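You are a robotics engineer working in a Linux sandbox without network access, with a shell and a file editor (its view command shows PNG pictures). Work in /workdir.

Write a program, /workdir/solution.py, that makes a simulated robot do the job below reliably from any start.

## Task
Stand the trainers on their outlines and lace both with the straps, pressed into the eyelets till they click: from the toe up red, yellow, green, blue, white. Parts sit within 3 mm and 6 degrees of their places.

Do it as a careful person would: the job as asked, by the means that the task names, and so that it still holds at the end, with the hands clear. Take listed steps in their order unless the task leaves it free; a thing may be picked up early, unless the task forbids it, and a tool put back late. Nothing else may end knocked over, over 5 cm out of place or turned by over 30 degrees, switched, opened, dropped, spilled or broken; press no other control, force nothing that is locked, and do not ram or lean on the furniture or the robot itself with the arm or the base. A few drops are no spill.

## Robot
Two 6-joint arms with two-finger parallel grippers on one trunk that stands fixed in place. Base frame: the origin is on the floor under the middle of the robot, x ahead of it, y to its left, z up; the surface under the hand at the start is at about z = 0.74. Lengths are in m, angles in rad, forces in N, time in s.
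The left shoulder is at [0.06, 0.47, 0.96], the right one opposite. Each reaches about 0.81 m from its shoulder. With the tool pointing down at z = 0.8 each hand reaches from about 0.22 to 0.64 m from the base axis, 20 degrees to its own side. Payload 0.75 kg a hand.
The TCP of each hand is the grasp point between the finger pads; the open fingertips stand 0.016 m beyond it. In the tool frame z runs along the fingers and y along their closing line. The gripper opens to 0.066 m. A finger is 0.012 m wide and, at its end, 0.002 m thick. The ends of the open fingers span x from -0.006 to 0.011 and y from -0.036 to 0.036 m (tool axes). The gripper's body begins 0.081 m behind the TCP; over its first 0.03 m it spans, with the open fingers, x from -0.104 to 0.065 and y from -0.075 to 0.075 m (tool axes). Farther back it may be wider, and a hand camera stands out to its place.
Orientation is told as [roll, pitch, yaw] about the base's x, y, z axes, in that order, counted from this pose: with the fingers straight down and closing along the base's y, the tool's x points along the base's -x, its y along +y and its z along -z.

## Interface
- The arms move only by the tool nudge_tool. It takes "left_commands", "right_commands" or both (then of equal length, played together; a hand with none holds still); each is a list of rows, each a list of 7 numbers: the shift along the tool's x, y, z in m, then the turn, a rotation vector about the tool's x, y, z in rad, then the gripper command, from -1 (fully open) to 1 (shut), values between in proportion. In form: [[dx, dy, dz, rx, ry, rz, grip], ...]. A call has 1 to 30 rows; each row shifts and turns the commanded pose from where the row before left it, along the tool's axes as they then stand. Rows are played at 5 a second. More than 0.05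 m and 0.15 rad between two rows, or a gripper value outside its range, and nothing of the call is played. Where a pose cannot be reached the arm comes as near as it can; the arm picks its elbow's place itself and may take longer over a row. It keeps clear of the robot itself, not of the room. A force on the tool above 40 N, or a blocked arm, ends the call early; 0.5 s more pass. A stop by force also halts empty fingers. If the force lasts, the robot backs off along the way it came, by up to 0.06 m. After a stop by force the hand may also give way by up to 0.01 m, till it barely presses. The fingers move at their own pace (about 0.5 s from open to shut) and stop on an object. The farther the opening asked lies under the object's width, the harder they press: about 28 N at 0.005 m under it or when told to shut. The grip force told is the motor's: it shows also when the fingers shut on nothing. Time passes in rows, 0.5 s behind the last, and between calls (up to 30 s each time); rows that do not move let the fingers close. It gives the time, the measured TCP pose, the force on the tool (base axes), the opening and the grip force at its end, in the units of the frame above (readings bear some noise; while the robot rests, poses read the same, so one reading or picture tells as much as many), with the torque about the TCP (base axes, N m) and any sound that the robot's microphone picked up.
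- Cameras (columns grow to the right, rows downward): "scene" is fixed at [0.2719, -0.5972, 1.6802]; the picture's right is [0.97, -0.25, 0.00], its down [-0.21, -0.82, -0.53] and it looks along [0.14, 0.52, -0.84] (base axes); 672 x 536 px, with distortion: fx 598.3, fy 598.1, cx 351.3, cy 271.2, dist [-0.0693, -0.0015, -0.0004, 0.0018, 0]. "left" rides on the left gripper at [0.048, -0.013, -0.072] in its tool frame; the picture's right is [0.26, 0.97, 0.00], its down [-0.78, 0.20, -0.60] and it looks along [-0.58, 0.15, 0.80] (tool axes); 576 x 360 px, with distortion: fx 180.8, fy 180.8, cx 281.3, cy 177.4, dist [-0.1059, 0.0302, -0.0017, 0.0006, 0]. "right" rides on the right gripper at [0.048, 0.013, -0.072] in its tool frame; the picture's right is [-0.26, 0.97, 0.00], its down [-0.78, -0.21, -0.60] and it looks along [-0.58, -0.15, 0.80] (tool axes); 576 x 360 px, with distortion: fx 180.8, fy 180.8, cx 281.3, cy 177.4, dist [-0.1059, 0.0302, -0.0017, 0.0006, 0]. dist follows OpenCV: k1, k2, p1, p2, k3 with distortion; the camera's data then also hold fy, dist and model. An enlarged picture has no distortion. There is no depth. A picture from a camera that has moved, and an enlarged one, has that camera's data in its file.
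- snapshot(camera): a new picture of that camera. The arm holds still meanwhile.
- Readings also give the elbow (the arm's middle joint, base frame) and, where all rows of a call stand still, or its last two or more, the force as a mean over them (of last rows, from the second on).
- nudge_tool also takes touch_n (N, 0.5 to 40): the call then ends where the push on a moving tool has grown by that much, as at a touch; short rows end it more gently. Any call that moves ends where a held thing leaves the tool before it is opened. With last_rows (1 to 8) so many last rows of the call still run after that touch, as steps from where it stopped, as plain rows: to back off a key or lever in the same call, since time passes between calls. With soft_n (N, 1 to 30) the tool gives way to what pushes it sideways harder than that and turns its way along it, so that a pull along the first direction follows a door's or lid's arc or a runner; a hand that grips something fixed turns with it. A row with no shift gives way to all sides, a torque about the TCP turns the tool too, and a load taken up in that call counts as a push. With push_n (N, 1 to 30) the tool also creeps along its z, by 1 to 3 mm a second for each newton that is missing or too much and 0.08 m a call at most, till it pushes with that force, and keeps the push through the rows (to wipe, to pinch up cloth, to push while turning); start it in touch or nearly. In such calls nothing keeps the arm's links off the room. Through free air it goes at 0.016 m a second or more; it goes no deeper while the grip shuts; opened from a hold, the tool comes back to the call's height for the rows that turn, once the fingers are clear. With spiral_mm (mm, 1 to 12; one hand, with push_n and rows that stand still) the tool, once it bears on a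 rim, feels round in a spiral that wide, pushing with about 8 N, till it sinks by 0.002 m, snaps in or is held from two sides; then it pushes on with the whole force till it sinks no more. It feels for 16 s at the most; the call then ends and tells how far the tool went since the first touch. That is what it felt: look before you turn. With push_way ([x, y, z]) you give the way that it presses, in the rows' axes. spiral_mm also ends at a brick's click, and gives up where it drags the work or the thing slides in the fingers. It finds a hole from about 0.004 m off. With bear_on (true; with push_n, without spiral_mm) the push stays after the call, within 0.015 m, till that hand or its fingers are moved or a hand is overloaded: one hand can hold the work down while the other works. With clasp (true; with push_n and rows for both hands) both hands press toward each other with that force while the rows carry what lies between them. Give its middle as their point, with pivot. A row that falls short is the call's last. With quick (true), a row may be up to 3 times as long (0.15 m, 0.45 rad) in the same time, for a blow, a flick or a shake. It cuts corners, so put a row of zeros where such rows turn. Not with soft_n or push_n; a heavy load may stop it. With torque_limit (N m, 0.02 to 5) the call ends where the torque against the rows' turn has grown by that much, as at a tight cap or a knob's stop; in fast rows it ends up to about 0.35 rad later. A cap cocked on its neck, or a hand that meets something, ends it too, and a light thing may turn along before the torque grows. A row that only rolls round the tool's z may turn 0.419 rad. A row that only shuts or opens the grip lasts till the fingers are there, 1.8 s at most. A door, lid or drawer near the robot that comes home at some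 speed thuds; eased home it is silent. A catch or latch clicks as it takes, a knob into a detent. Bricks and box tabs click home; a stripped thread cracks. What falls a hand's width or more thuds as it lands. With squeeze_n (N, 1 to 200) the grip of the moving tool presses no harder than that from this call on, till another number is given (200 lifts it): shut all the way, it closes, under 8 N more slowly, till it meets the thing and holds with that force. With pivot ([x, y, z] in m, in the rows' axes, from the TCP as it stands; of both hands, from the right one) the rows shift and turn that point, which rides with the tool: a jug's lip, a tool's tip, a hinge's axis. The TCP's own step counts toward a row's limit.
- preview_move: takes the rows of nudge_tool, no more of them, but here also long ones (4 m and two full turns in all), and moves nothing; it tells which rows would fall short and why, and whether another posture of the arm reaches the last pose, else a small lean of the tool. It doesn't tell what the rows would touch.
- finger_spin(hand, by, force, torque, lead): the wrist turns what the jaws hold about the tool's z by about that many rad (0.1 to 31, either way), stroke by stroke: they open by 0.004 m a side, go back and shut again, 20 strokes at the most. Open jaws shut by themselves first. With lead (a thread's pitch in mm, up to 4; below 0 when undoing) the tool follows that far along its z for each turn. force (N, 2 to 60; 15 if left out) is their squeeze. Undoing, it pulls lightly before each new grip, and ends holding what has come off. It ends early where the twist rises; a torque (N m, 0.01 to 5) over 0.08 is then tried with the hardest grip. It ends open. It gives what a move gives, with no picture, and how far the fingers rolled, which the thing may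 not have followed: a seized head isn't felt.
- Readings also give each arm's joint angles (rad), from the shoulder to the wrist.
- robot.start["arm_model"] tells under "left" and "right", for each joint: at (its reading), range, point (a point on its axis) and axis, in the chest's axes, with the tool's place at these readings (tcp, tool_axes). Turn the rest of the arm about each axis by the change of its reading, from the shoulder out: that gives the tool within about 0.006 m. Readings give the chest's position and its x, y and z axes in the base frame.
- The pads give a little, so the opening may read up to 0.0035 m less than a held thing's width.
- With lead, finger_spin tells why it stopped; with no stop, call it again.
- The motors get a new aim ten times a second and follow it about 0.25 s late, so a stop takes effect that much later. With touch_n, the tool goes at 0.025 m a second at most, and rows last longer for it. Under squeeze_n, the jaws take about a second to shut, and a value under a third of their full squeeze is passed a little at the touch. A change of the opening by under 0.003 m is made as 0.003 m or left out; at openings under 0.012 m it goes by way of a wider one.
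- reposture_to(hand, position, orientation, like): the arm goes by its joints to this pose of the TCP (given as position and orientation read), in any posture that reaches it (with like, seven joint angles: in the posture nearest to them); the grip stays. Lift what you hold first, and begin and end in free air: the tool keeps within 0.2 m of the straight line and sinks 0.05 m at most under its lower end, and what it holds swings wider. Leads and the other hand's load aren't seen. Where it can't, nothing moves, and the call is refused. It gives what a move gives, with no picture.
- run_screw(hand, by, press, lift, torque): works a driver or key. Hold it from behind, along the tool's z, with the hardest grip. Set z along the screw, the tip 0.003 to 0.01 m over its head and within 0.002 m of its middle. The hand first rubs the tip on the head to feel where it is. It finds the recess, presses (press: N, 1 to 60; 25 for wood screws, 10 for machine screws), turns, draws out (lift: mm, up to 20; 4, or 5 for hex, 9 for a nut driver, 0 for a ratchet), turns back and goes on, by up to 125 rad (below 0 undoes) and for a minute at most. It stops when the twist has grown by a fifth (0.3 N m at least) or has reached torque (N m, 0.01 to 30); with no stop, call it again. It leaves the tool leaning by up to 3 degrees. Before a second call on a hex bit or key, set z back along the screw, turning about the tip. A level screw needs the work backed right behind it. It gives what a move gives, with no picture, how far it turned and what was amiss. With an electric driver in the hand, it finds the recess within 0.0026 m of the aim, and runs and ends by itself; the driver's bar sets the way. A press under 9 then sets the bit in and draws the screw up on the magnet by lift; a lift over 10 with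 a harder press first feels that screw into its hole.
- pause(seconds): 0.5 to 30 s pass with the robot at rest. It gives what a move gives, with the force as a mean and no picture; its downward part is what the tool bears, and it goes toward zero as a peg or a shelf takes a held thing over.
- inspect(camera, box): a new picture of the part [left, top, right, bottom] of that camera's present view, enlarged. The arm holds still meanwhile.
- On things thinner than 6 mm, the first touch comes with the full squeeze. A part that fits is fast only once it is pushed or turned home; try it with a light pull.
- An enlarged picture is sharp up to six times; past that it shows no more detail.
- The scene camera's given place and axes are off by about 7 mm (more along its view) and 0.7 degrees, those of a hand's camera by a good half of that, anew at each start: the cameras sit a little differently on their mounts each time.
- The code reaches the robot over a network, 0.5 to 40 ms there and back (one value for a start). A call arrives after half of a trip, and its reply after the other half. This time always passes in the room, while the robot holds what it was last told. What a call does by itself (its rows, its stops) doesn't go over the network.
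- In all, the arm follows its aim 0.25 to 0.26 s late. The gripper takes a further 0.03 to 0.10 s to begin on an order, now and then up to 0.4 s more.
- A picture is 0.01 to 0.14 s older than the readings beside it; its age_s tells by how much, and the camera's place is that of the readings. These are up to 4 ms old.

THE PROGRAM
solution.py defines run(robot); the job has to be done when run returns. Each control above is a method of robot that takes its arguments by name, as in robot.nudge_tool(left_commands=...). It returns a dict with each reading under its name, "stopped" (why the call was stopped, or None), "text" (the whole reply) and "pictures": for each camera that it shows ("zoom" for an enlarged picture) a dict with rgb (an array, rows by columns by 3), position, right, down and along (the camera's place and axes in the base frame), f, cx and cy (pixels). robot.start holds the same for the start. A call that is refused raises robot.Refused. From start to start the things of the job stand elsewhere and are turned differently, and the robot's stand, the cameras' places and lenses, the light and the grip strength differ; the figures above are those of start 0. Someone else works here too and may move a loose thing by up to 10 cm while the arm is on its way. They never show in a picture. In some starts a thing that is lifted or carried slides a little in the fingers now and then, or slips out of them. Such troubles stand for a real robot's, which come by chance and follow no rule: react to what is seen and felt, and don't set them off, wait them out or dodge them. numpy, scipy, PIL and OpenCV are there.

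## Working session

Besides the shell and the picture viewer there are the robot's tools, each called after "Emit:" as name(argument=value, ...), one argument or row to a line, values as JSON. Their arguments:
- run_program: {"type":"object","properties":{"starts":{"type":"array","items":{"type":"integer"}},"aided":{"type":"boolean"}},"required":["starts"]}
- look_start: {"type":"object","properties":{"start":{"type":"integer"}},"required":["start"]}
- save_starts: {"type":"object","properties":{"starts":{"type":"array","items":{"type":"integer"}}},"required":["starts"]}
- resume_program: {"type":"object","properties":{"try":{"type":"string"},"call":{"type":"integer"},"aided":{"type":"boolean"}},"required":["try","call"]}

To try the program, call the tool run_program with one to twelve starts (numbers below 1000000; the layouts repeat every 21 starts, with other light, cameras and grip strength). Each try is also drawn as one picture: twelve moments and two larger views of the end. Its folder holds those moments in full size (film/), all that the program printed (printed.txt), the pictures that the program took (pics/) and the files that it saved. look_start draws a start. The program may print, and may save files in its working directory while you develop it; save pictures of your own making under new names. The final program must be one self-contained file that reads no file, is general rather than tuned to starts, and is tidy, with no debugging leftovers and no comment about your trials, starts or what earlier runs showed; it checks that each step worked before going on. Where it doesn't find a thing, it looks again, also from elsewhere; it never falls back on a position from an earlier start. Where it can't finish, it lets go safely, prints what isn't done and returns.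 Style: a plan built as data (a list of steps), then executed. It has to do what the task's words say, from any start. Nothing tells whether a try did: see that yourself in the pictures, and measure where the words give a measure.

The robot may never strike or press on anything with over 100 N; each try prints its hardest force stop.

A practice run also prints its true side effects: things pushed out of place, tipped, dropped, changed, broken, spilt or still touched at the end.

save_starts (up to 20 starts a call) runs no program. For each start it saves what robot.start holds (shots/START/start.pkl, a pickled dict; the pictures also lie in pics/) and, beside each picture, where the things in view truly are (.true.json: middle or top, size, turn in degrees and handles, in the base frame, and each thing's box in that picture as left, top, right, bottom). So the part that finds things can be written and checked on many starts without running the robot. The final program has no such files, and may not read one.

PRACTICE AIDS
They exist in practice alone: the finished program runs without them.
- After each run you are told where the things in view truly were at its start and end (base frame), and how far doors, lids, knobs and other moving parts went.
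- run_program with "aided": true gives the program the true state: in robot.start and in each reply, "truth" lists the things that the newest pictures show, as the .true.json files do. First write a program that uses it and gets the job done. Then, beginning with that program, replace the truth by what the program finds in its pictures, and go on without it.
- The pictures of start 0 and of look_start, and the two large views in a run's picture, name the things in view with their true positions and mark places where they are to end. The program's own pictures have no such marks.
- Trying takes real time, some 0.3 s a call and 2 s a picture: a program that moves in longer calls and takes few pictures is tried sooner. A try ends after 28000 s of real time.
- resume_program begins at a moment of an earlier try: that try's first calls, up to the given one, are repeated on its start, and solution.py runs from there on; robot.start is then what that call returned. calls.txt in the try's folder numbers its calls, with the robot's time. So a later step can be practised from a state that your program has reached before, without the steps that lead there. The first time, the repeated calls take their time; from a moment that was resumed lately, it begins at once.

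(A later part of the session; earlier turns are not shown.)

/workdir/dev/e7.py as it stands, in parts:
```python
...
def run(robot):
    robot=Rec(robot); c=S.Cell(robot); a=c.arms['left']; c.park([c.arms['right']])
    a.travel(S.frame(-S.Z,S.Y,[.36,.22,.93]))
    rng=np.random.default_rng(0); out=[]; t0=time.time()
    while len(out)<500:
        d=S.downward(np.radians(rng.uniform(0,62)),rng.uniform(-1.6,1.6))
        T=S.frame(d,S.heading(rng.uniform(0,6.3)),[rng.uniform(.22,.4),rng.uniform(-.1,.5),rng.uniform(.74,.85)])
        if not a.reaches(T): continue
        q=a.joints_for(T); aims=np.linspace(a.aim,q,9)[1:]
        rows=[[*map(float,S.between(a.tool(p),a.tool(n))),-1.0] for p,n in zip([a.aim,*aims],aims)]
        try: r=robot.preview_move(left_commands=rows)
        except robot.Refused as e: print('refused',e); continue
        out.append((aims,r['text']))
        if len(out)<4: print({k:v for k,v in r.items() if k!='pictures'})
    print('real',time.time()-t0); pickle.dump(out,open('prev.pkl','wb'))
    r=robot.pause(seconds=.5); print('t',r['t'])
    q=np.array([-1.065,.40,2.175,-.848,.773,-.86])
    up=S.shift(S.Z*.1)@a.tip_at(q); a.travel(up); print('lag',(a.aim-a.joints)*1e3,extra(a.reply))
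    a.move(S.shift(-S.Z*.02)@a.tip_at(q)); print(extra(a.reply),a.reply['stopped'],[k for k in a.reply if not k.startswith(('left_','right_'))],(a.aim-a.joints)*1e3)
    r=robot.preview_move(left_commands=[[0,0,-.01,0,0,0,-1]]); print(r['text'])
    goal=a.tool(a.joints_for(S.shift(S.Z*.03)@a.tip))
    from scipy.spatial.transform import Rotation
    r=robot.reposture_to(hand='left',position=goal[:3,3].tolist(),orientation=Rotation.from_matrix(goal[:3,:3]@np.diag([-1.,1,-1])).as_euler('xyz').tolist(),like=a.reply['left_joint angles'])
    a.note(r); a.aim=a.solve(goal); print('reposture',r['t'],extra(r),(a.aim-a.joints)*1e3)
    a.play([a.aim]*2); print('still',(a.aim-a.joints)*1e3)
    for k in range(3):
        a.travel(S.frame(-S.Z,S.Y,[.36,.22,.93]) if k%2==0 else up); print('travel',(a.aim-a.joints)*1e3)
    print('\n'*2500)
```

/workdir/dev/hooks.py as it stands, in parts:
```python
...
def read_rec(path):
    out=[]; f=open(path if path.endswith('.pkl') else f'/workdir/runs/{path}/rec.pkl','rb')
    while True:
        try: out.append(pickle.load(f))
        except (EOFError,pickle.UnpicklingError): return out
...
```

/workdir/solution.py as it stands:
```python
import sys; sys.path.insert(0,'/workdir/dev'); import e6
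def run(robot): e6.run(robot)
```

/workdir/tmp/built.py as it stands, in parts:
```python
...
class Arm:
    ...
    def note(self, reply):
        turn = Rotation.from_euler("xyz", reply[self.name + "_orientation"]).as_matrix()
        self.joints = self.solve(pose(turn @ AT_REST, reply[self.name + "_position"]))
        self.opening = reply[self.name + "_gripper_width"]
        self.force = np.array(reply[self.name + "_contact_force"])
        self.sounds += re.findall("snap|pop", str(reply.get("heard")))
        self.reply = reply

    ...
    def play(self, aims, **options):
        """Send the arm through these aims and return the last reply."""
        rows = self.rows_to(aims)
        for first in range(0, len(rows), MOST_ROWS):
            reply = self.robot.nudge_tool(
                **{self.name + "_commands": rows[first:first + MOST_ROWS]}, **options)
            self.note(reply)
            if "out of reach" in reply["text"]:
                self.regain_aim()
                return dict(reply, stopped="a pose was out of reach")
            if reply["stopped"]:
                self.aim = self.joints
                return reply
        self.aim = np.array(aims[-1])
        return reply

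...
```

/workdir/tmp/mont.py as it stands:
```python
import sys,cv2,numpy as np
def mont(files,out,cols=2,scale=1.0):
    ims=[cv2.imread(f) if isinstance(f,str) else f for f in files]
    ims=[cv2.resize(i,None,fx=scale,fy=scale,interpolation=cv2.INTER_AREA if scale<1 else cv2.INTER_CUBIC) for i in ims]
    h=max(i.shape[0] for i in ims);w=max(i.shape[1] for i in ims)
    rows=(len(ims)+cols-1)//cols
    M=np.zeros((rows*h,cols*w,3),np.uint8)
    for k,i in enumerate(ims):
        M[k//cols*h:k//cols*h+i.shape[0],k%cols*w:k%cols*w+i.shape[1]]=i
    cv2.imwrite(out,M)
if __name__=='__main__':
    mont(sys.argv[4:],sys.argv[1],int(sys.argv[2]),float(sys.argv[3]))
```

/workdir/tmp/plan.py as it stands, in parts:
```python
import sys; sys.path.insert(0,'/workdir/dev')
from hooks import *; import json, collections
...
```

```bash
cd /workdir; cat > tmp/pops.py <<'EOF'
import sys; sys.path.insert(0,'/workdir/dev')
from hooks import *
from scipy.spatial.transform import Rotation as R
for run in sys.argv[1:]:
    rec=[(n,k,r) for n,k,r in read_rec(run) if n=='nudge_tool']
    for i,(n,k,r) in enumerate(rec):
        if 'snap' in str(r.get('heard')):
            h='left' if 'left_commands' in k else 'right'
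            P=lambda r:np.array(r[h+'_position'])*1e3; O=lambda r:np.degrees(r[h+'_orientation'])
            s=f"{run[4:]} {r['t']:.0f} {h[0]} F{np.array(r[h+'_contact_force']).round(0)}"
            for n2,k2,r2 in rec[i+1:i+3]:
                if h+'_commands' not in k2: break
                dR=np.degrees((R.from_euler('xyz',r2[h+'_orientation'])*R.from_euler('xyz',r[h+'_orientation']).inv()).as_rotvec())
                s+=f" | {(P(r2)-P(r)).round(1)} {dR.round(1)} w{r2[h+'_gripper_width']*1e3:.0f} F{np.array(r2[h+'_contact_force']).round(0)} {r2.get('heard') or ''}"
            print(' '.join(s.split()).replace('[ ','[').replace(' ]',']').replace('. ',' ').replace('.]',']'))
EOF
python tmp/pops.py 021_start21 021_start24 021_start25 021_start38
```

```text
start21 134 r F[3 5 16] | [-0.3 0.2 0] [0 0 0] w15 F[2 -1 2] | [-1.1 -0.9 -0.6] [-0.1 0.2 -0.4] w24 F[0 -0 2]
start21 195 l F[2 -1 18] | [-0.2 -0.1 0] [0 -0.2 -0.1] w15 F[6 -13 5] | [-0.4 -0.2 0.2] [0.1 -0.2 -0.1] w24 F[-3 4 -0] pop
start21 276 r F[4 6 16] | [-0.2 0.5 0.1] [-0.1 0 0.1] w15 F[5 9 2] | [-0.3 0.7 0.2] [-0.1 0 0.1] w24 F[-3 -4 1] pop
start21 281 r F[8 11 11] | [-0.1 0.1 -0.1] [-0 -0.1 0.1] w15 F[6 9 3] | [-0.1 0.2 -0.1] [0.1 -0.1 0.1] w24 F[-2 -4 1]
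start21 374 l F[-2 3 14] | [-0.4 -0.1 0.1] [0.1 -0 0.1] w15 F[0 -2 3] | [-1.2 -1.1 -1.2] [-0.3 0.3 0.1] w24 F[4 -9 1]
start21 452 r F[-1 -2 12] | [-0.5 0 -0.3] [-0 -0.1 -0.1] w15 F[12 13 3] | [-0.6 0.3 -0.1] [-0.1 -0.1 -0.1] w24 F[2 0 0]
start21 491 l F[-14 19 14] | [-0.2 0 0] [0.1 0.1 -0] w15 F[-6 9 4] | [-0.5 -0.1 0] [0.1 0.2 -0] w24 F[-2 4 -1]
start21 575 r F[8 8 16] | [-0.1 0.1 -0.1] [0.1 -0 0.1] w15 F[10 10 2] | [-0.1 0.2 0] [0.1 -0 0.1] w24 F[-1 -0 1]
start21 650 l F[2 -2 14] | [-0.3 0 0.2] [0.1 0.1 0] w15 F[-11 16 4] | [-0.5 -0.3 0.1] [0.1 0.3 -0.1] w24 F[-6 8 -1] pop
start21 723 l F[4 -6 17] | [-0.3 0.1 0.3] [-0 0.2 0.1] w15 F[-7 8 4] | [-0.2 0 0.5] [-0.2 0.1 0.1] w24 F[8 -10 1]
start21 796 r F[8 10 12] | [-0.3 0.2 0] [0 0.1 0] w15 F[-6 -5 3] | [-0.5 0.3 0] [0 0.1 -0.1] w24 F[-3 -4 -1]
start21 858 l F[6 -9 12] | [-0.2 0 0.1] [0.1 0 0.1] w15 F[-4 7 2] | [-0.2 -0.1 0.5] [-0.2 -0.1 0.2] w24 F[5 -5 0]
start24 136 r F[-3 4 16] | [-0.4 -0.1 0] [-0.1 0.2 0] w15 F[-1 -1 3] | [-0.9 0.3 -0.1] [-0.1 0.2 0] w24 F[-1 -1 1]
start24 204 l F[-6 6 11] | [-0.1 0 0] [0 0.1 -0] w15 F[2 -3 3] | [-0.3 -0.2 -0.5] [-0.1 0.2 0] w24 F[3 -5 3]
start24 242 r F[-0 3 13] | [-0.3 -0.1 -0.1] [0 0 0] w15 F[6 8 4] | [-0.8 -0.2 -0.1] [0.1 0.2 -0] w24 F[-3 -4 0]
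start24 314 l F[-8 7 10] | [-0.4 0.3 0] [-0 0.3 0.2] w15 F[-6 10 2] | [-1.1 0 -0.7] [-0.2 0.5 0.3] w24 F[2 -1 3]
start24 353 r F[-1 1 14] | [-0.2 0 0.1] [-0 0.2 0] w15 F[4 6 4] | [-0.7 0.2 0.3] [-0 0.3 0] w24 F[-5 -5 -0] pop
start24 358 r F[4 5 12] | [-0.1 0.1 -0.1] [-0.1 0 0.1] w15 F[6 7 4] | [-0.2 0.2 -0.1] [-0 0.1 0.2] w24 F[-4 -4 -0]
start24 396 l F[-9 12 8] | [0 0 -0.1] [0 0 0] w15 F[6 -13 4] | [-1.1 0.7 -3.6] [0 0.4 0.1] w24 F[4 -8 0]
start24 446 r F[-8 -10 10] | [-0.1 -0.1 0] [-0.1 0.1 -0] w15 F[-1 -2 3] | [-1.4 0.2 -1.1] [0.1 0.3 -0.1] w24 F[1 0 3]
start24 485 l F[-4 7 15] | [0.1 0.1 0.1] [-0 0.1 0.1] w15 F[0 0 4] | [-0.2 0.2 -0.5] [-0 0.2 0] w24 F[0 2 4]
start24 522 r F[1 1 10] | [-0.3 0.1 0] [-0.2 0 0] w15 F[1 4 4] | [-0.5 0.1 -0.4] [-0.2 0.3 0.1] w24 F[-2 -2 0]
start24 613 l F[-8 11 17] | [-0.1 0.3 0.2] [0.1 0.4 0.1] w15 F[-7 9 1] | [-0.9 -0.2 -0.8] [-0.1 0.8 0.1] w24 F[-9 10 -0]
start25 199 r F[-11 -10 9] | [0 0 -0.1] [0.1 0 -0.1] w15 F[-3 -2 6] | [0 0 -0.7] [0.1 0.2 -0] w24 F[-3 -0 4]
start25 237 l F[-15 20 11] | [0 0 -0.1] [-0 0.1 -0] w15 F[0 -1 4] | [-1.2 0.1 -2.4] [-0.2 0.5 0] w24 F[5 -9 2]
start25 278 r F[-9 -7 14] | [-0.1 0.1 -0.1] [-0.1 -0 0.1] w15 F[2 4 8] | [-0.9 0.6 -1.3] [0.2 0.4 0.1] w24 F[1 5 4]
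start25 346 l F[-6 8 15] | [-0.1 0.1 -0.1] [-0.1 0.1 0] w15 F[-4 6 4] | [0.2 0.2 0.2] [-0.1 0.1 0.1] w24 F[1 -1 1]
start25 386 r F[-13 -10 16] | [-0.2 0.2 -0.1] [0 0 0] w15 F[-3 -2 7] | [-0.4 0.2 -0.4] [0 -0.1 -0.1] w24 F[-1 -1 5]
start25 467 l F[-7 10 11] | [0 0.2 -0.2] [-0 0.1 0] w15 F[-2 4 4] | [-1.1 0.6 -1.7] [-0.4 0.7 0.4] w24 F[-6 10 3] pop
start25 524 l F[-7 9 13] | [-0.1 0.1 -0.1] [-0 0.2 0.2] w15 F[-11 16 5] | [-0.6 0 -1.2] [-0.1 0.4 0.2] w24 F[-2 1 5] pop
start25 580 l F[5 -11 15] | [-0.3 0.4 0] [0.1 0.2 0.2] w15 F[-8 12 1] | [-0.6 0.3 -0.8] [-0 0.5 0.2] w24 F[5 -5 4]
start25 669 r F[-6 -6 13] | [-0.1 0.2 -0.1] [-0.1 -0 0] w15 F[4 5 6] | [-0.5 -0.2 -1.1] [-0 0.1 -0] w24 F[3 5 3]
start25 740 l F[11 -14 15] | [0.2 -0.1 -0.3] [0 0 0] w15 F[-5 5 3] | [-0.1 0.1 -0.9] [-0.2 0.4 0] w24 F[-4 4 3]
start25 882 r F[-4 -6 9] | [-0.1 0 -0.1] [0.1 0.1 0.1] w15 F[11 12 5] | [-1.7 -0.5 -2.4] [0.3 0.6 -0.3] w24 F[8 9 5]
start25 959 l F[2 -4 11] | [-0.1 -0.1 -0.3] [0.1 0.1 -0.1] w15 F[5 -11 6] | [-0.7 0.1 -1.6] [-0.3 0.5 0.1] w24 F[-11 14 3]
start38 164 r F[-10 -11 12] | [-0.2 -0.7 -0.8] [-0 0.1 -0.3] w15 F[-3 -4 6] | [-0.3 -0.8 -0.6] [0.1 0 -0.4] w24 F[-1 -2 -0]
start38 228 l F[-13 17 9] | [-0.1 -0.1 0.2] [0 -0 -0] w15 F[-3 2 3] | [-0.8 0.8 -0.9] [0.2 0.5 0.2] w24 F[-6 10 2]
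start38 316 r F[0 -1 14] | [0 -0.1 0.3] [0 0.1 0.1] w15 F[10 14 0] | [0.1 -0.2 0.5] [0 0 0.2] w24 F[2 2 -1]
start38 410 l F[-8 12 11] | [0 0.3 0.1] [0 0.1 0] w15 F[-6 5 4] | [-0.3 0.2 -0.4] [-0.2 0.4 0] w24 F[-3 4 3]
start38 469 r F[3 4 14] | [0.1 -0.1 0.1] [-0.1 -0 0] w15 F[2 1 5] | [0.1 -0.1 0.2] [-0.1 -0 0] w24 F[1 2 -0]
start38 507 l F[7 -8 11] | [0.3 0.1 0.4] [0.1 -0 -0.2] w15 F[-2 -2 3] | [0 0.3 -0.2] [-0.3 0.2 0] w24 F[-2 3 2]
start38 544 r F[-2 -6 12] | [0 -0.1 0.1] [-0.1 -0.1 -0] w15 F[6 6 2] | [-0.1 -0.1 0.1] [-0.1 -0.1 -0] w24 F[1 -0 -0]
start38 607 l F[-8 10 13] | [0.2 0.1 0.4] [-0 -0.1 -0.1] w15 F[5 -7 4] | [-0.1 -0.1 0] [-0.1 0 -0] w24 F[6 -7 2]
start38 644 r F[-4 1 12] | [-0.1 0.1 0.1] [-0 -0 0.1] w15 F[2 4 5] | [-0.1 0.1 0.1] [-0 0.1 0.1] w24 F[-2 -3 -0]
start38 743 l F[3 -6 12] | [-0.4 0.3 0.3] [-0.3 -0.2 -0.2] w15 F[19 -22 3] | [-1.6 1.6 -1.5] [-0.2 0.3 0.3] w24 F[5 -7 2]
```

```bash
cd /workdir; sed -n '186,196p' runs/021_start21/calls.txt | cut -c1-150; python tmp/mont.py tmp/a.png 3 0.75 runs/021_start21/o*_192s_red* runs/021_start21/o*_273s_yel* runs/021_start21/o*_648s_blue* runs/021_start21/o*_664s_blue* runs/021_start25/o*_46[3-6]s_gre* runs/021_start25/o*_478s_gre* runs/021_start25/o*_962s_whi*  runs/021_start38/o*_413s_yel* runs/021_start21/o*_285s_yel*
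```

```text
186 190.2 s inspect
187 192.1 s nudge_tool
188 192.1 s inspect
189 193.2 s nudge_tool
190 194.2 s nudge_tool
191 195.1 s nudge_tool
192 195.8 s nudge_tool
193 197.6 s nudge_tool
194 198.5 s nudge_tool
195 199.4 s nudge_tool
196 200.4 s nudge_tool
```

View /workdir/tmp/a.png

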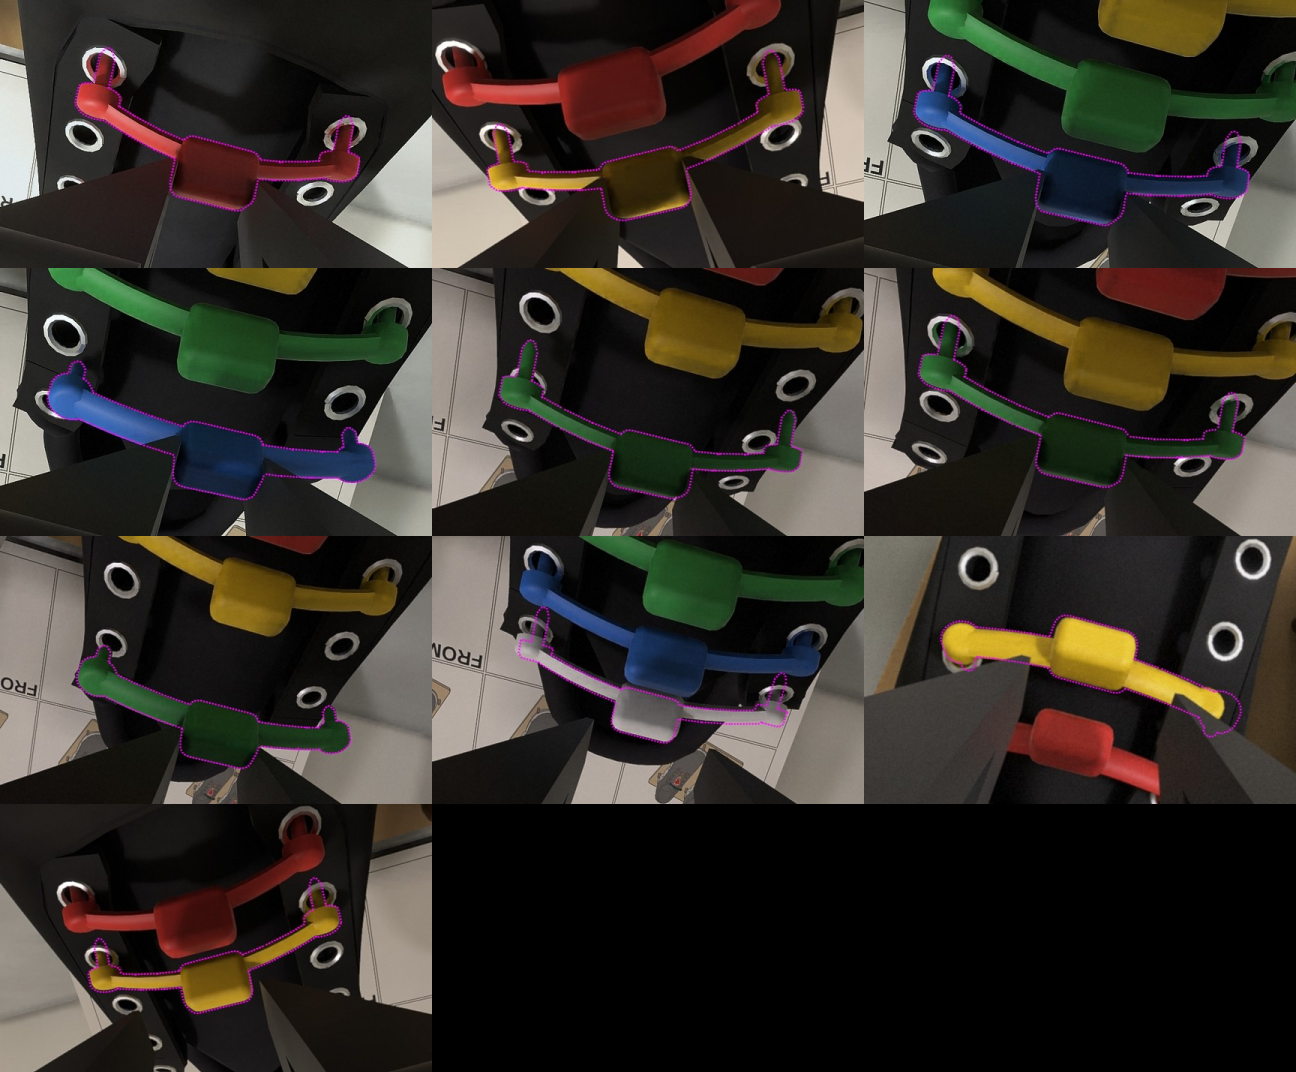

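```bash
cd /workdir; cat > dev/e8.py <<'EOF'
import sys; sys.path.insert(0,'/workdir/dev')
import cv2,numpy as np
def run(robot,h='left'):
    n=[0]
    def show(tag,r):
        print(tag,r['t'],r[h+'_position'],r[h+'_gripper_width'],r[h+'_finger_force'],r[h+'_contact_force'],r.get('heard'),r['stopped'],flush=True)
    def pic(tag):
        n[0]+=1; cv2.imwrite(f'p{n[0]:02d}_{tag}.png',robot.inspect(camera=h,box=[190,130,390,255])['pictures']['zoom']['rgb'][...,::-1])
    def go(tag,rows,**k):
        show(tag,robot.nudge_tool(**{h+'_commands':rows},**k)); pic(tag)
    g=lambda w:1-2*w/66
    print(robot.start['text'])
    pic('start')
    exec(open('/workdir/tmp/variant.py').read())
EOF
cat > tmp/variant.py <<'EOF'
go('wait',[[0]*6+[1]]*8)
go('w12',[[0]*6+[g(12)]]*3)
go('w16',[[0]*6+[g(16)]]*3)
go('w19',[[0]*6+[g(19)]]*3)
go('w24',[[0]*6+[g(24)]]*3)
EOF
echo "import sys; sys.path.insert(0,'/workdir/dev')
from e8 import run" > solution.py
```

```text
(no output)
```

Emit:
resume_program(
  try="021_start21",
  call=191,
)

```text
start 21: the program ran to its end; ended at 203 s after 11 calls; force stops 0; side effects: none; picture: runs/022_start21/film.png
truly, at the start (base frame, m): washed left trainer middle [0.566, -0.241, 0.801], turned 89.0 degrees; washed right trainer middle [0.59, 0.174, 0.801], turned 87.0 degrees; red lace strap middle [0.525, -0.363, 0.757], turned -90.0 degrees; yellow lace strap middle [0.605, -0.363, 0.757], turned -90.0 degrees; green lace strap middle [0.697, -0.355, 0.744], turned -44.0 degrees; blue lace strap middle [0.339, -0.15, 0.744], turned -175.0 degrees; white lace strap middle [0.356, -0.347, 0.744], turned 43.0 degrees; red lace strap middle [0.286, 0.176, 0.744], turned -124.0 degrees; yellow lace strap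 middle [0.735, 0.288, 0.744], turned 64.0 degrees; green lace strap middle [0.307, 0.299, 0.744], turned -9.0 degrees; blue lace strap middle [0.485, 0.303, 0.757], turned -90.0 degrees; white lace strap middle [0.386, 0.144, 0.744], turned -74.0 degrees; tongue of the washed right trainer middle [0.592, 0.175, 0.828], turned to -0.0 degrees (shut 0.0, open 50.0); tongue of the washed left trainer middle [0.568, -0.243, 0.828], turned to -0.0 degrees (shut 0.0, open 50.0); pleated air filter middle [0.435, -0.53, 0.75], turned -90.0 degrees; cartridge cap middle [0.6, -0.457, 0.753], turned -90.0 degrees
truly, at the end (base frame, m): washed left trainer middle [0.56, -0.098, 0.813], turned 90.0 degrees; washed right trainer middle [0.562, 0.036, 0.813], turned 90.0 degrees; red lace strap middle [0.526, -0.099, 0.836], turned -90.0 degrees; yellow lace strap middle [0.605, -0.363, 0.757], turned -90.0 degrees; green lace strap middle [0.697, -0.355, 0.744], turned -44.0 degrees; blue lace strap middle [0.339, -0.15, 0.744], turned -175.0 degrees; white lace strap middle [0.356, -0.347, 0.744], turned 43.0 degrees; red lace strap middle [0.516, 0.037, 0.829], turned 91.0 degrees; yellow lace strap middle [0.735, 0.288, 0.744], turned 64.0 degrees; green lace strap middle [0.307, 0.299, 0.744], turned -9.0 degrees; blue lace strap middle [0.485, 0.303, 0.757], turned -90.0 degrees; white lace strap middle [0.386, 0.144, 0.744], turned -74.0 degrees; tongue of the washed right trainer middle [0.563, 0.037, 0.84], turned to -0.0 degrees (shut 0.0, open 50.0); tongue of the washed left trainer middle [0.562, -0.1, 0.84], turned to -0.0 degrees (shut 0.0, open 50.0); leaflet middle [0.849, -0.03, 0.882], turned -90.0 degrees; blue foam bottle middle [0.53, 0.415, 0.793],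 turned -90.0 degrees
truly, parts that move: tongue of the washed right trainer turns from 0 (shut) to 50 (open) degrees: -0 at the start, -0 to -0 on the way, -0 at the end; tongue of the washed left trainer turns from 0 (shut) to 50 (open) degrees: -0 at the start, -0 to -0 on the way, -0 at the end
t: 195.1
left_position: [0.514, 0.0297, 0.8587]
left_orientation: [-0.002, -0.934, 0.017]
left_contact_force: [1.1, -0.8, 18.0]
left_moment: [-0.06, -0.02, -0.03]
left_gripper_width: 0.0147
left_finger_force: 32.9
left_joint angles: [0.986, 0.846, 0.0, 1.197, -1.112, 0.853, 1.676]
left_elbow: [0.2062, 0.2499, 1.114]
right_position: [-0.0096, -0.2291, 1.0015]
right_orientation: [-0.011, -0.412, 1.85]
right_contact_force: [-1.6, 3.0, -1.5]
right_moment: [-0.02, -0.02, 0.02]
right_gripper_width: 0.0238
right_finger_force: 0.0
right_joint angles: [1.866, -0.614, 0.0, 2.368, -0.021, 0.976, 0.026]
right_elbow: [0.0961, -0.5891, 1.2389]
left joints allow a turn about the tool's z of: [4.712, -1.396]
chest position: [-0.0002, 0.0, 0.96]
chest axes: [[1.0, 0.0, 0.0002], [0.0, 1.0, 0.0001], [-0.0002, -0.0001, 1.0]]
heard: snap
wait 197.3 [0.514, 0.0297, 0.8586] 0.0147 33.1 [1.1, -0.1, 18.3] None None
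w12 199.3 [0.5136, 0.0295, 0.8588] 0.0152 14.2 [-2.9, 4.9, 0.9] None None
w16 201.0 [0.5136, 0.0295, 0.8588] 0.0163 0.0 [-2.5, 4.2, -0.1] pop None
w19 202.2 [0.5136, 0.0295, 0.8588] 0.0192 0.0 [-2.5, 4.0, -0.4] None None
w24 203.3 [0.5136, 0.0295, 0.8588] 0.0243 0.1 [-2.6, 3.9, -0.2] None None
```

```bash
cd /workdir; python tmp/mont.py tmp/a.png 3 0.75 runs/022_start21/p0*.png
```

```text
(no output)
```

View /workdir/tmp/a.png

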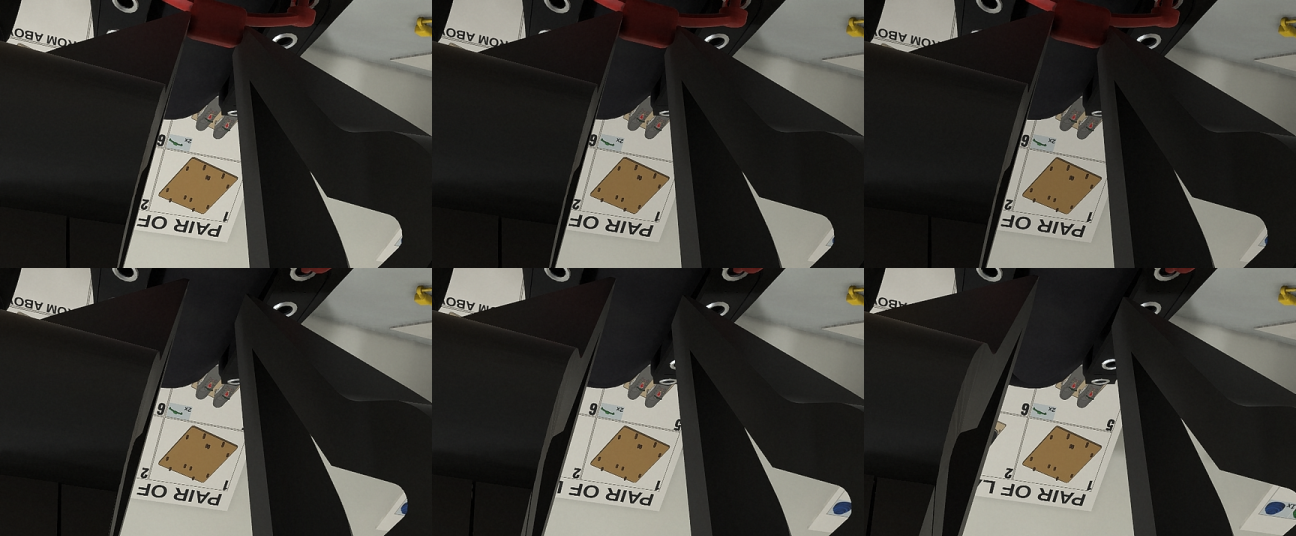

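```bash
cd /workdir; cat > tmp/pops2.py <<'EOF'
import sys,re
for run in sys.argv[1:]:
    L=[' '.join(l.split()).replace('[ ','[').replace(' ]',']') for l in open(f'/workdir/runs/{run}/printed.txt') if l.strip()]
    for i,l in enumerate(L):
        if 'note' in l and 'snap' in l:
            m=[x for x in L[max(0,i-6):i] if 'measure' in x]
            col=[x for x in L[:i] if 'scene_hints' in x][-1].split()[2]
            nxt=L[i+1:i+5]; pop=' pop ' in ' '.join(nxt[:2])
            pr=[x for x in nxt if ' press ' in x]; se=[x for x in nxt if 'is_seated' in x]
            print('POP' if pop else 'ok ',run[9:],l.split()[0],col[:3],'m',re.findall(r'measure (\[.*?\] \[.*?\])',m[-1])[0] if m else '', 'p',re.findall(r'None (\[.*?\] \[.*?\])',pr[0])[0] if pr else '', 's',re.findall(r'(\[.*?\] \[.*?\])',se[0])[0] if se and not pop else '')
EOF
python tmp/pops2.py 021_start21 021_start22 021_start24 021_start25 021_start33 021_start34 021_start38 > tmp/o.txt; grep POP tmp/o.txt; grep -c ok tmp/o.txt; grep ok tmp/o.txt | head -34
```

```text
POP 21 195s red m [-0. -0.5 1.7] [-2.2 -0.3 0.7] p [0.3 -0.3 -0.3] [-2.1 -0.3 0.9] s 
POP 21 276s yel m [0.2 0.1 3.2] [-0.8 0.2 -0.6] p [-0.4 0.7 -0.1] [-0.7 0.3 -0.5] s 
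POP 21 650s blu m [-0.4 -0.9 1.3] [-4. -0.1 0.4] p [0.1 -1.1 0.] [-3.6 -0.1 0.9] s 
POP 24 353s gre m [0.3 -0.2 2.4] [-0.6 0.8 -0.6] p [-0.2 -0.3 0.1] [-0.5 0.7 -0.7] s 
POP 25 467s gre m [-0.3 -0.5 2.2] [0.1 -0.3 0.3] p [0.2 -0.2 0.1] [0.2 -0.5 0.3] s 
POP 25 524s gre m [-0.2 -1. 1.2] [-2.2 -0.1 0.4] p [0.3 -0.8 0.] [-2. -0.1 0.7] s 
POP 33 339s yel m [-0.8 -0.2 4.] [2.3 0.3 0.6] p [0.3 -0.2 -0.2] [2.8 0.4 0.7] s 
POP 33 552s gre m [-0.3 -1. 2.2] [-0.9 -0.3 0.9] p [0.1 -0.5 -0.2] [-0.6 -0.4 1.] s 
63
ok  21 134s red m [0. -0.8 1.7] [0.1 0.2 -0.3] p [-0.4 0. -0.] [0.3 0.4 -0.1] s [0.2 -0.2 0.7] [-2.8 -0.3 -0.1]
ok  21 281s yel m [0.2 0.1 3.2] [-0.8 0.2 -0.6] p [-0.3 1.3 -1.2] [-0.5 0.1 -0.4] s [0.4 -0.5 0.5] [-5.9 0.6 -1.5]
ok  21 374s yel m [-0.3 -0.8 3.3] [-0.1 0.2 -0.2] p [0.1 0.4 -0.3] [0.4 0.3 0.] s [-0.5 0.3 0.4] [-4.4 0.1 1.1]
ok  21 452s gre m [0.1 -0.6 1.2] [-0.3 -0.1 -0.4] p [-0.2 -0.2 -0.] [-0.3 -0.1 -0.6] s [0.2 -0.3 0.2] [-3.3 -0.2 -1.]
ok  21 491s gre m [-0.4 -0.7 2.] [-1.9 -0.2 0.4] p [0.1 -1. 0.1] [-1.9 -0.4 0.9] s [-0.3 -0.4 0.4] [-3.3 -0.6 2.3]
ok  21 575s blu m [-0. -0.7 1.8] [-4.3 -0.1 -0.4] p [-0.3 -0.6 -0.2] [-4.2 -0. -0.1] s [0.2 0.1 0.2] [-2.7 -0. -0.8]
ok  21 723s blu m [-0.5 -1.1 1.1] [-3.2 -0. 1.] p [1.2 -1.3 -1.1] [-3.3 -0.3 1.2] s [0.8 -0.2 -0.3] [-2.7 0.1 1.6]
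ok  21 796s whi m [0.2 -1.3 2.4] [0.6 -0. -0.1] p [-0.2 -0.8 -0.8] [0.5 -0.1 -0.1] s [0.1 -1.7 -0.9] [6.4 0.1 -0.3]
ok  21 858s whi m [-0.4 -1.3 1.2] [-1.2 -0.1 -0.] p [-0.2 -0.8 -0.7] [-1. -0.2 -0.] s [-0. -3.9 -1.1] [9.1 -0.5 1.8]
ok  22 168s red m [0.1 -1.3 1.3] [-2.4 0.7 -1.] p [-0.1 -0.7 -0.2] [-2.2 0.5 -1.3] s [0.4 -0.2 0.2] [-2.9 -0.1 -1.2]
ok  22 206s red m [-0.5 -0.4 2.3] [-0.8 0.4 0.3] p [-0.6 -0.8 1.1] [-0.7 0.5 0.1] s [-1. 1.2 3.9] [-1.2 4.3 -2.3]
ok  22 252s yel m [-0.5 -0.3 1.1] [1.1 0.1 1.7] p [-0.4 -0.2 -0.2] [1.4 0. 1.8] s [0.1 0.1 -0.1] [-5.1 0.1 -1.]
ok  22 316s yel m [-0.5 -0.5 2.9] [0.2 0.2 -0.] p [0.2 0.4 -0.6] [0.7 0.2 0.2] s [0. 0.2 1.] [-4.6 0.1 1.]
ok  22 390s gre m [0.4 -0.5 2.] [-2.9 0.1 -0.4] p [-0.2 -0.8 0.1] [-2.8 0.1 -0.5] s [-0.1 -0.3 0.3] [-3.8 -0.1 -0.7]
ok  22 626s blu m [0.4 -0.5 1.3] [-4.2 -0.2 0.5] p [-0.1 -0.9 -0.1] [-4.3 -0.2 0.4] s [0.3 -0.1 0.1] [-3.4 -0.1 0.3]
ok  22 699s blu m [-0.4 -1.2 1.2] [-3.4 0.2 0.] p [-0.4 -1.4 -0.6] [-3.6 0.2 -0.1] s [-0.5 -0.8 -0.1] [-6. -0.3 1.1]
ok  22 768s whi m [-0.2 -0.6 0.9] [-0.8 0.1 -0.1] p [-0.4 -0.9 0.1] [-1.1 0.1 -0.2] s [-0.2 -0.4 -0.2] [-0.2 -0.2 0.1]
ok  22 835s whi m [-0.4 -1. 1.6] [-0.7 0.3 -0.2] p [0.1 -0.6 -0.9] [-0.6 0.1 -0.2] s [0.5 -4. -1.1] [8.2 0. 0.6]
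ok  24 136s red m [0.3 -0.6 2.5] [0.1 0.5 -0.9] p [0.8 -0.5 0.2] [0.2 0. -0.8] s [0.6 -0.4 0.8] [-3.8 0. -1.5]
ok  24 204s red m [-0.2 -0.9 2.] [-1.2 -0.1 0.1] p [0.1 -0.3 -0.1] [-0.9 0. 0.3] s [-0. -0.3 0.1] [-4.5 -0.8 2.4]
ok  24 242s yel m [0.4 0.2 3.7] [-0.4 -0.2 -0.2] p [-0.2 1.1 -0.1] [0.1 -0.4 -0.8] s [0.4 0.5 0.7] [-5.2 -0. -1.5]
ok  24 314s yel m [0.4 -0.7 1.8] [-1.7 -0.1 0.1] p [-0.2 -0.6 -0.2] [-1.5 -0.2 -0.1] s [-0.1 0. 0.3] [-5.5 -0. 0.6]
ok  24 358s gre m [0.3 -0.2 2.4] [-0.6 0.8 -0.6] p [-0.7 1.3 -1.2] [-0.1 0.5 -0.9] s [0. -0.5 0.5] [-5.1 -0.1 -1.4]
ok  24 396s gre m [0.2 -1. 1.1] [-3.8 0.1 -0.2] p [-0. -1.1 0.] [-3.7 0.3 -0.2] s [-0.4 -1. 0.2] [-4.4 -0.3 1.8]
ok  24 446s blu m [1. 0. 2.7] [-0.2 -0.2 0.2] p [0.3 -0.1 1.5] [-0. -0.2 0.2] s [0. -0.2 0.6] [-3.6 0.7 -1.3]
ok  24 485s blu m [0. -0.6 1.8] [-0.3 -0. -0.1] p [-0.3 -0.5 0.2] [-0.3 0.1 0.1] s [0.2 -0.3 0.4] [-3.2 -0.8 1.4]
ok  24 522s whi m [0.2 -0.6 1.4] [0.1 0.1 -0.3] p [-0. -0.6 -1.1] [0.1 0.3 0.1] s [0.2 0.3 0.3] [1.8 0.8 2.5]
ok  24 613s whi m [-0.9 -0.6 3.1] [1.4 0. -0.] p [-0.1 -0.1 -1.1] [2. -0.1 0.3] s [0.3 -1.2 -0.5] [14. 0.1 0.5]
ok  25 199s red m [0.1 -1.3 1.2] [-3.3 0.1 -0.5] p [0. -1.3 0.1] [-3.3 0. -0.4] s [0.4 -0.7 0.3] [-5.4 0. -0.5]
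ok  25 237s red m [-0.5 -1.2 1.5] [-2.2 -0.2 0.1] p [-0.2 -0.4 -0.3] [-1.7 -0.1 0.5] s [-0.2 -0.7 0.2] [-5.4 -0.6 2.6]
ok  25 278s yel m [0.3 -0.7 2.7] [-0. 0.2 -1.1] p [-0.5 0.4 -0.6] [0.6 -0. -1.6] s [0. 0.3 0.4] [-4.8 0.1 -1.1]
ok  25 346s yel m [-0.3 0.2 3.5] [0.9 0. 0.3] p [0.2 0.8 -0.3] [1.2 -0.1 0.8] s [-0.2 -0.1 0.5] [-5.4 -0.1 1.4]
ok  25 386s gre m [0.3 -1.1 1.3] [-4.8 -0.6 0.4] p [-0. -2. -0.3] [-4.5 -0.2 0.4] s [-0.1 -0.6 0.1] [-5.4 -0. -0.4]
ok  25 580s gre m [-0.5 -1.5 1.4] [-3.6 -0.2 0.3] p [-0.1 -0.7 -0.] [-3.5 -0.2 0.5] s [0.1 0. 0.5] [-3.1 -0.1 1.]
```

```bash
cd /workdir; cat > dev/e8.py <<'EOF'
import sys; sys.path.insert(0,'/workdir/dev')
import cv2,numpy as np
def run(robot,h='left',colour='red'):
    n=[0]
    def show(tag,r):
        print(tag,r['t'],r[h+'_position'],r[h+'_gripper_width'],r[h+'_finger_force'],r[h+'_contact_force'],r.get('heard'),r['stopped'],flush=True)
    def pic(tag):
        r=robot.inspect(camera=h,box=[200,50,360,150])
        n[0]+=1; cv2.imwrite(f'p{n[0]:02d}_{tag}.png',r['pictures']['zoom']['rgb'][...,::-1])
        T=r.get('truth',[]); T=T['things'] if isinstance(T,dict) else T
        for t in T:
            if colour in t['name'] or t['name']=='washed right trainer': print('    ',{k:v for k,v in t.items() if k!='box'} if n[0]==1 else (t['name'][:9],t['centre'],t['yaw'],t['tilt']))
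    def go(tag,rows,**k):
        show(tag,robot.nudge_tool(**{h+'_commands':rows},**k)); pic(tag)
    g=lambda w:1-2*w/66
    pic('start')
    exec(open('/workdir/tmp/variant.py').read())
EOF
cat > tmp/variant.py <<'EOF'
go('more',[[.0053,.0013,.0023,0,0,0,1]]*4)
go('back',[[-.0053,-.0013,-.0023,0,0,0,1]]*4)
go('w12',[[0]*6+[g(12)]]*3)
go('w16',[[0]*6+[g(16)]]*3)
go('w24',[[0]*6+[g(24)]]*3)
EOF
python - <<'EOF'
import sys; sys.path.insert(0,'/workdir/dev')
from hooks import *
R=read_rec('021_start21')
for i in (189,190,191,192): print(np.array(R[i][1]['left_commands']).round(5))
EOF
```

```text
[[ 0.0107  0.0025  0.0045 -0.0092  0.019   0.0054  1.    ]
 [ 0.      0.      0.      0.      0.      0.      1.    ]]
[[ 0.0106  0.0026  0.0046 -0.0094  0.0189  0.0053  1.    ]
 [ 0.      0.      0.      0.      0.      0.      1.    ]]
[[ 0.0106  0.0027  0.0046 -0.0096  0.0188  0.0052  1.    ]
 [ 0.      0.      0.      0.      0.      0.      1.    ]]
[[-0.0297 -0.0034 -0.0148  0.0274 -0.0452 -0.0217  1.    ]]
```

```bash
cd /workdir; cat > tmp/variant.py <<'EOF'
d=np.array([.0106,.0027,.0046,-.0096,.0188,.0052]); R=lambda k,w=0:[*map(float,d*k),g(w)]
go('more',[R(1),R(1),R(0),R(0)])
go('back',[R(-2),R(-2),R(0),R(0)])
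go('w12',[R(0,12)]*3)
go('w16',[R(0,16)]*3)
go('w24',[R(0,24)]*3)
EOF
```

```text
(no output)
```

Emit:
resume_program(
  try="021_start21",
  call=191,
  aided=true,
)

```text
start 21: the program crashed; ended at 195 s after 1 calls; force stops 0; side effects: tr red right is still touched; picture: runs/023_start21/film.png
truly, at the start (base frame, m): washed left trainer middle [0.566, -0.241, 0.801], turned 89.0 degrees; washed right trainer middle [0.59, 0.174, 0.801], turned 87.0 degrees; red lace strap middle [0.525, -0.363, 0.757], turned -90.0 degrees; yellow lace strap middle [0.605, -0.363, 0.757], turned -90.0 degrees; green lace strap middle [0.697, -0.355, 0.744], turned -44.0 degrees; blue lace strap middle [0.339, -0.15, 0.744], turned -175.0 degrees; white lace strap middle [0.356, -0.347, 0.744], turned 43.0 degrees; red lace strap middle [0.286, 0.176, 0.744], turned -124.0 degrees; yellow lace strap middle [0.735, 0.288, 0.744], turned 64.0 degrees; green lace strap middle [0.307, 0.299, 0.744], turned -9.0 degrees; blue lace strap middle [0.485, 0.303, 0.757], turned -90.0 degrees; white lace strap middle [0.386, 0.144, 0.744], turned -74.0 degrees; tongue of the washed right trainer middle [0.592, 0.175, 0.828], turned to -0.0 degrees (shut 0.0, open 50.0); tongue of the washed left trainer middle [0.568, -0.243, 0.828], turned to -0.0 degrees (shut 0.0, open 50.0); pleated air filter middle [0.435, -0.53, 0.75], turned -90.0 degrees; cartridge cap middle [0.6, -0.457, 0.753], turned -90.0 degrees
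truly, at the end (base frame, m): washed left trainer middle [0.56, -0.098, 0.813], turned 90.0 degrees; washed right trainer middle [0.562, 0.036, 0.813], turned 90.0 degrees; red lace strap middle [0.526, -0.099, 0.836], turned -90.0 degrees; yellow lace strap middle [0.605, -0.363, 0.757], turned -90.0 degrees; green lace strap middle [0.697, -0.355, 0.744], turned -44.0 degrees; blue lace strap middle [0.339, -0.15, 0.744], turned -175.0 degrees; white lace strap middle [0.356, -0.347, 0.744], turned 43.0 degrees; red lace strap middle [0.527, 0.037, 0.836], turned 92.0 degrees; yellow lace strap middle [0.735, 0.288, 0.744], turned 64.0 degrees; green lace strap middle [0.307, 0.299, 0.744], turned -9.0 degrees; blue lace strap middle [0.485, 0.303, 0.757], turned -90.0 degrees; white lace strap middle [0.386, 0.144, 0.744], turned -74.0 degrees; tongue of the washed right trainer middle [0.563, 0.037, 0.84], turned to -0.0 degrees (shut 0.0, open 50.0); tongue of the washed left trainer middle [0.562, -0.1, 0.84], turned to -0.0 degrees (shut 0.0, open 50.0); leaflet middle [0.849, -0.03, 0.882], turned -90.0 degrees; blue foam bottle middle [0.53, 0.415, 0.793], turned -90.0 degrees
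truly, parts that move: tongue of the washed right trainer turns from 0 (shut) to 50 (open) degrees: -0 at the start, -0 to -0 on the way, -0 at the end; tongue of the washed left trainer turns from 0 (shut) to 50 (open) degrees: -0 at the start, -0 to -0 on the way, -0 at the end
     {'name': 'washed right trainer', 'centre': [0.562, 0.036, 0.813], 'size': [0.112, 0.305, 0.122], 'yaw': 90.0, 'tilt': 0, 'foot_top_z': [0.752, 0.874]}
     {'name': 'red lace strap', 'centre': [0.526, -0.099, 0.836], 'size': [0.056, 0.009, 0.024], 'yaw': -90.0, 'tilt': 0, 'foot_top_z': [0.824, 0.848]}
     {'name': 'red lace strap', 'centre': [0.527, 0.037, 0.836], 'size': [0.056, 0.009, 0.024], 'yaw': 92.0, 'tilt': 0, 'foot_top_z': [0.824, 0.848]}
Traceback (most recent call last):
  File "/workdir/dev/e8.py", line 17, in run
    exec(open('/workdir/tmp/variant.py').read())
    ~~~~^^^^^^^^^^^^^^^^^^^^^^^^^^^^^^^^^^^^^^^^
  File "<string>", line 2, in <module>
  File "<string>", line 1, in <lambda>
NameError: name 'd' is not defined. Did you mean: 'id'?
```

```bash
cd /workdir; sed -i "s|exec(open('/workdir/tmp/variant.py').read())|exec(open('/workdir/tmp/variant.py').read(),dict(globals(),**locals()))|" dev/e8.py
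```

```text
(no output)
```

Emit:
resume_program(
  try="021_start21",
  call=191,
  aided=true,
)

```text
start 21: the program ran to its end; ended at 204 s after 11 calls; force stops 0; side effects: none; picture: runs/024_start21/film.png
truly, at the start (base frame, m): washed left trainer middle [0.566, -0.241, 0.801], turned 89.0 degrees; washed right trainer middle [0.59, 0.174, 0.801], turned 87.0 degrees; red lace strap middle [0.525, -0.363, 0.757], turned -90.0 degrees; yellow lace strap middle [0.605, -0.363, 0.757], turned -90.0 degrees; green lace strap middle [0.697, -0.355, 0.744], turned -44.0 degrees; blue lace strap middle [0.339, -0.15, 0.744], turned -175.0 degrees; white lace strap middle [0.356, -0.347, 0.744], turned 43.0 degrees; red lace strap middle [0.286, 0.176, 0.744], turned -124.0 degrees; yellow lace strap middle [0.735, 0.288, 0.744], turned 64.0 degrees; green lace strap middle [0.307, 0.299, 0.744], turned -9.0 degrees; blue lace strap middle [0.485, 0.303, 0.757], turned -90.0 degrees; white lace strap middle [0.386, 0.144, 0.744], turned -74.0 degrees; tongue of the washed right trainer middle [0.592, 0.175, 0.828], turned to -0.0 degrees (shut 0.0, open 50.0); tongue of the washed left trainer middle [0.568, -0.243, 0.828], turned to -0.0 degrees (shut 0.0, open 50.0); pleated air filter middle [0.435, -0.53, 0.75], turned -90.0 degrees; cartridge cap middle [0.6, -0.457, 0.753], turned -90.0 degrees
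truly, at the end (base frame, m): washed left trainer middle [0.56, -0.098, 0.813], turned 90.0 degrees; washed right trainer middle [0.562, 0.036, 0.813], turned 90.0 degrees; red lace strap middle [0.526, -0.099, 0.836], turned -90.0 degrees; yellow lace strap middle [0.605, -0.363, 0.757], turned -90.0 degrees; green lace strap middle [0.697, -0.355, 0.744], turned -44.0 degrees; blue lace strap middle [0.339, -0.15, 0.744], turned -175.0 degrees; white lace strap middle [0.356, -0.347, 0.744], turned 43.0 degrees; red lace strap middle [0.516, 0.037, 0.829], turned 90.0 degrees; yellow lace strap middle [0.735, 0.288, 0.744], turned 64.0 degrees; green lace strap middle [0.307, 0.299, 0.744], turned -9.0 degrees; blue lace strap middle [0.485, 0.303, 0.757], turned -90.0 degrees; white lace strap middle [0.386, 0.144, 0.744], turned -74.0 degrees; tongue of the washed right trainer middle [0.563, 0.037, 0.84], turned to -0.0 degrees (shut 0.0, open 50.0); tongue of the washed left trainer middle [0.562, -0.1, 0.84], turned to -0.0 degrees (shut 0.0, open 50.0); leaflet middle [0.849, -0.03, 0.882], turned -90.0 degrees; blue foam bottle middle [0.53, 0.415, 0.793], turned -90.0 degrees
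truly, parts that move: tongue of the washed right trainer turns from 0 (shut) to 50 (open) degrees: -0 at the start, -0 to -0 on the way, -0 at the end; tongue of the washed left trainer turns from 0 (shut) to 50 (open) degrees: -0 at the start, -0 to -0 on the way, -0 at the end
     {'name': 'washed right trainer', 'centre': [0.562, 0.036, 0.813], 'size': [0.112, 0.305, 0.122], 'yaw': 90.0, 'tilt': 0, 'foot_top_z': [0.752, 0.874]}
     {'name': 'red lace strap', 'centre': [0.526, -0.099, 0.836], 'size': [0.056, 0.009, 0.024], 'yaw': -90.0, 'tilt': 0, 'foot_top_z': [0.824, 0.848]}
     {'name': 'red lace strap', 'centre': [0.527, 0.037, 0.836], 'size': [0.056, 0.009, 0.024], 'yaw': 92.0, 'tilt': 0, 'foot_top_z': [0.824, 0.848]}
more 196.5 [0.5141, 0.0298, 0.8582] 0.0147 33.1 [8.2, -10.3, 25.8] None None
     ('washed ri', [0.562, 0.036, 0.813], 90.0, 0)
     ('red lace ', [0.526, -0.099, 0.836], -90.0, 0)
     ('red lace ', [0.527, 0.037, 0.836], 92.0, 0)
back 197.8 [0.5138, 0.0295, 0.8583] 0.0147 32.8 [-11.2, 18.1, 10.9] None None
     ('washed ri', [0.562, 0.036, 0.813], 90.0, 0)
     ('red lace ', [0.526, -0.099, 0.836], -90.0, 0)
     ('red lace ', [0.527, 0.037, 0.836], 92.0, 0)
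w12 199.8 [0.5136, 0.0295, 0.8585] 0.0152 14.5 [-2.7, 4.2, 0.2] None None
     ('washed ri', [0.562, 0.036, 0.813], 90.0, 0)
     ('red lace ', [0.526, -0.099, 0.836], -90.0, 0)
     ('red lace ', [0.528, 0.037, 0.836], 92.0, 0)
w16 201.9 [0.5132, 0.0289, 0.859] 0.0163 0.0 [-2.9, 3.8, 0.2] pop None
     ('washed ri', [0.562, 0.036, 0.813], 90.0, 0)
     ('red lace ', [0.526, -0.099, 0.836], -90.0, 0)
     ('red lace ', [0.516, 0.037, 0.829], 90.0, 95)
w24 203.7 [0.5133, 0.0289, 0.8591] 0.0243 0.0 [-3.0, 3.3, -0.4] None None
     ('washed ri', [0.562, 0.036, 0.813], 90.0, 0)
     ('red lace ', [0.526, -0.099, 0.836], -90.0, 0)
     ('red lace ', [0.516, 0.037, 0.829], 90.0, 95)
```

```bash
cd /workdir; python tmp/mont.py tmp/a.png 3 0.75 runs/024_start21/p0*.png
```

```text
(no output)
```

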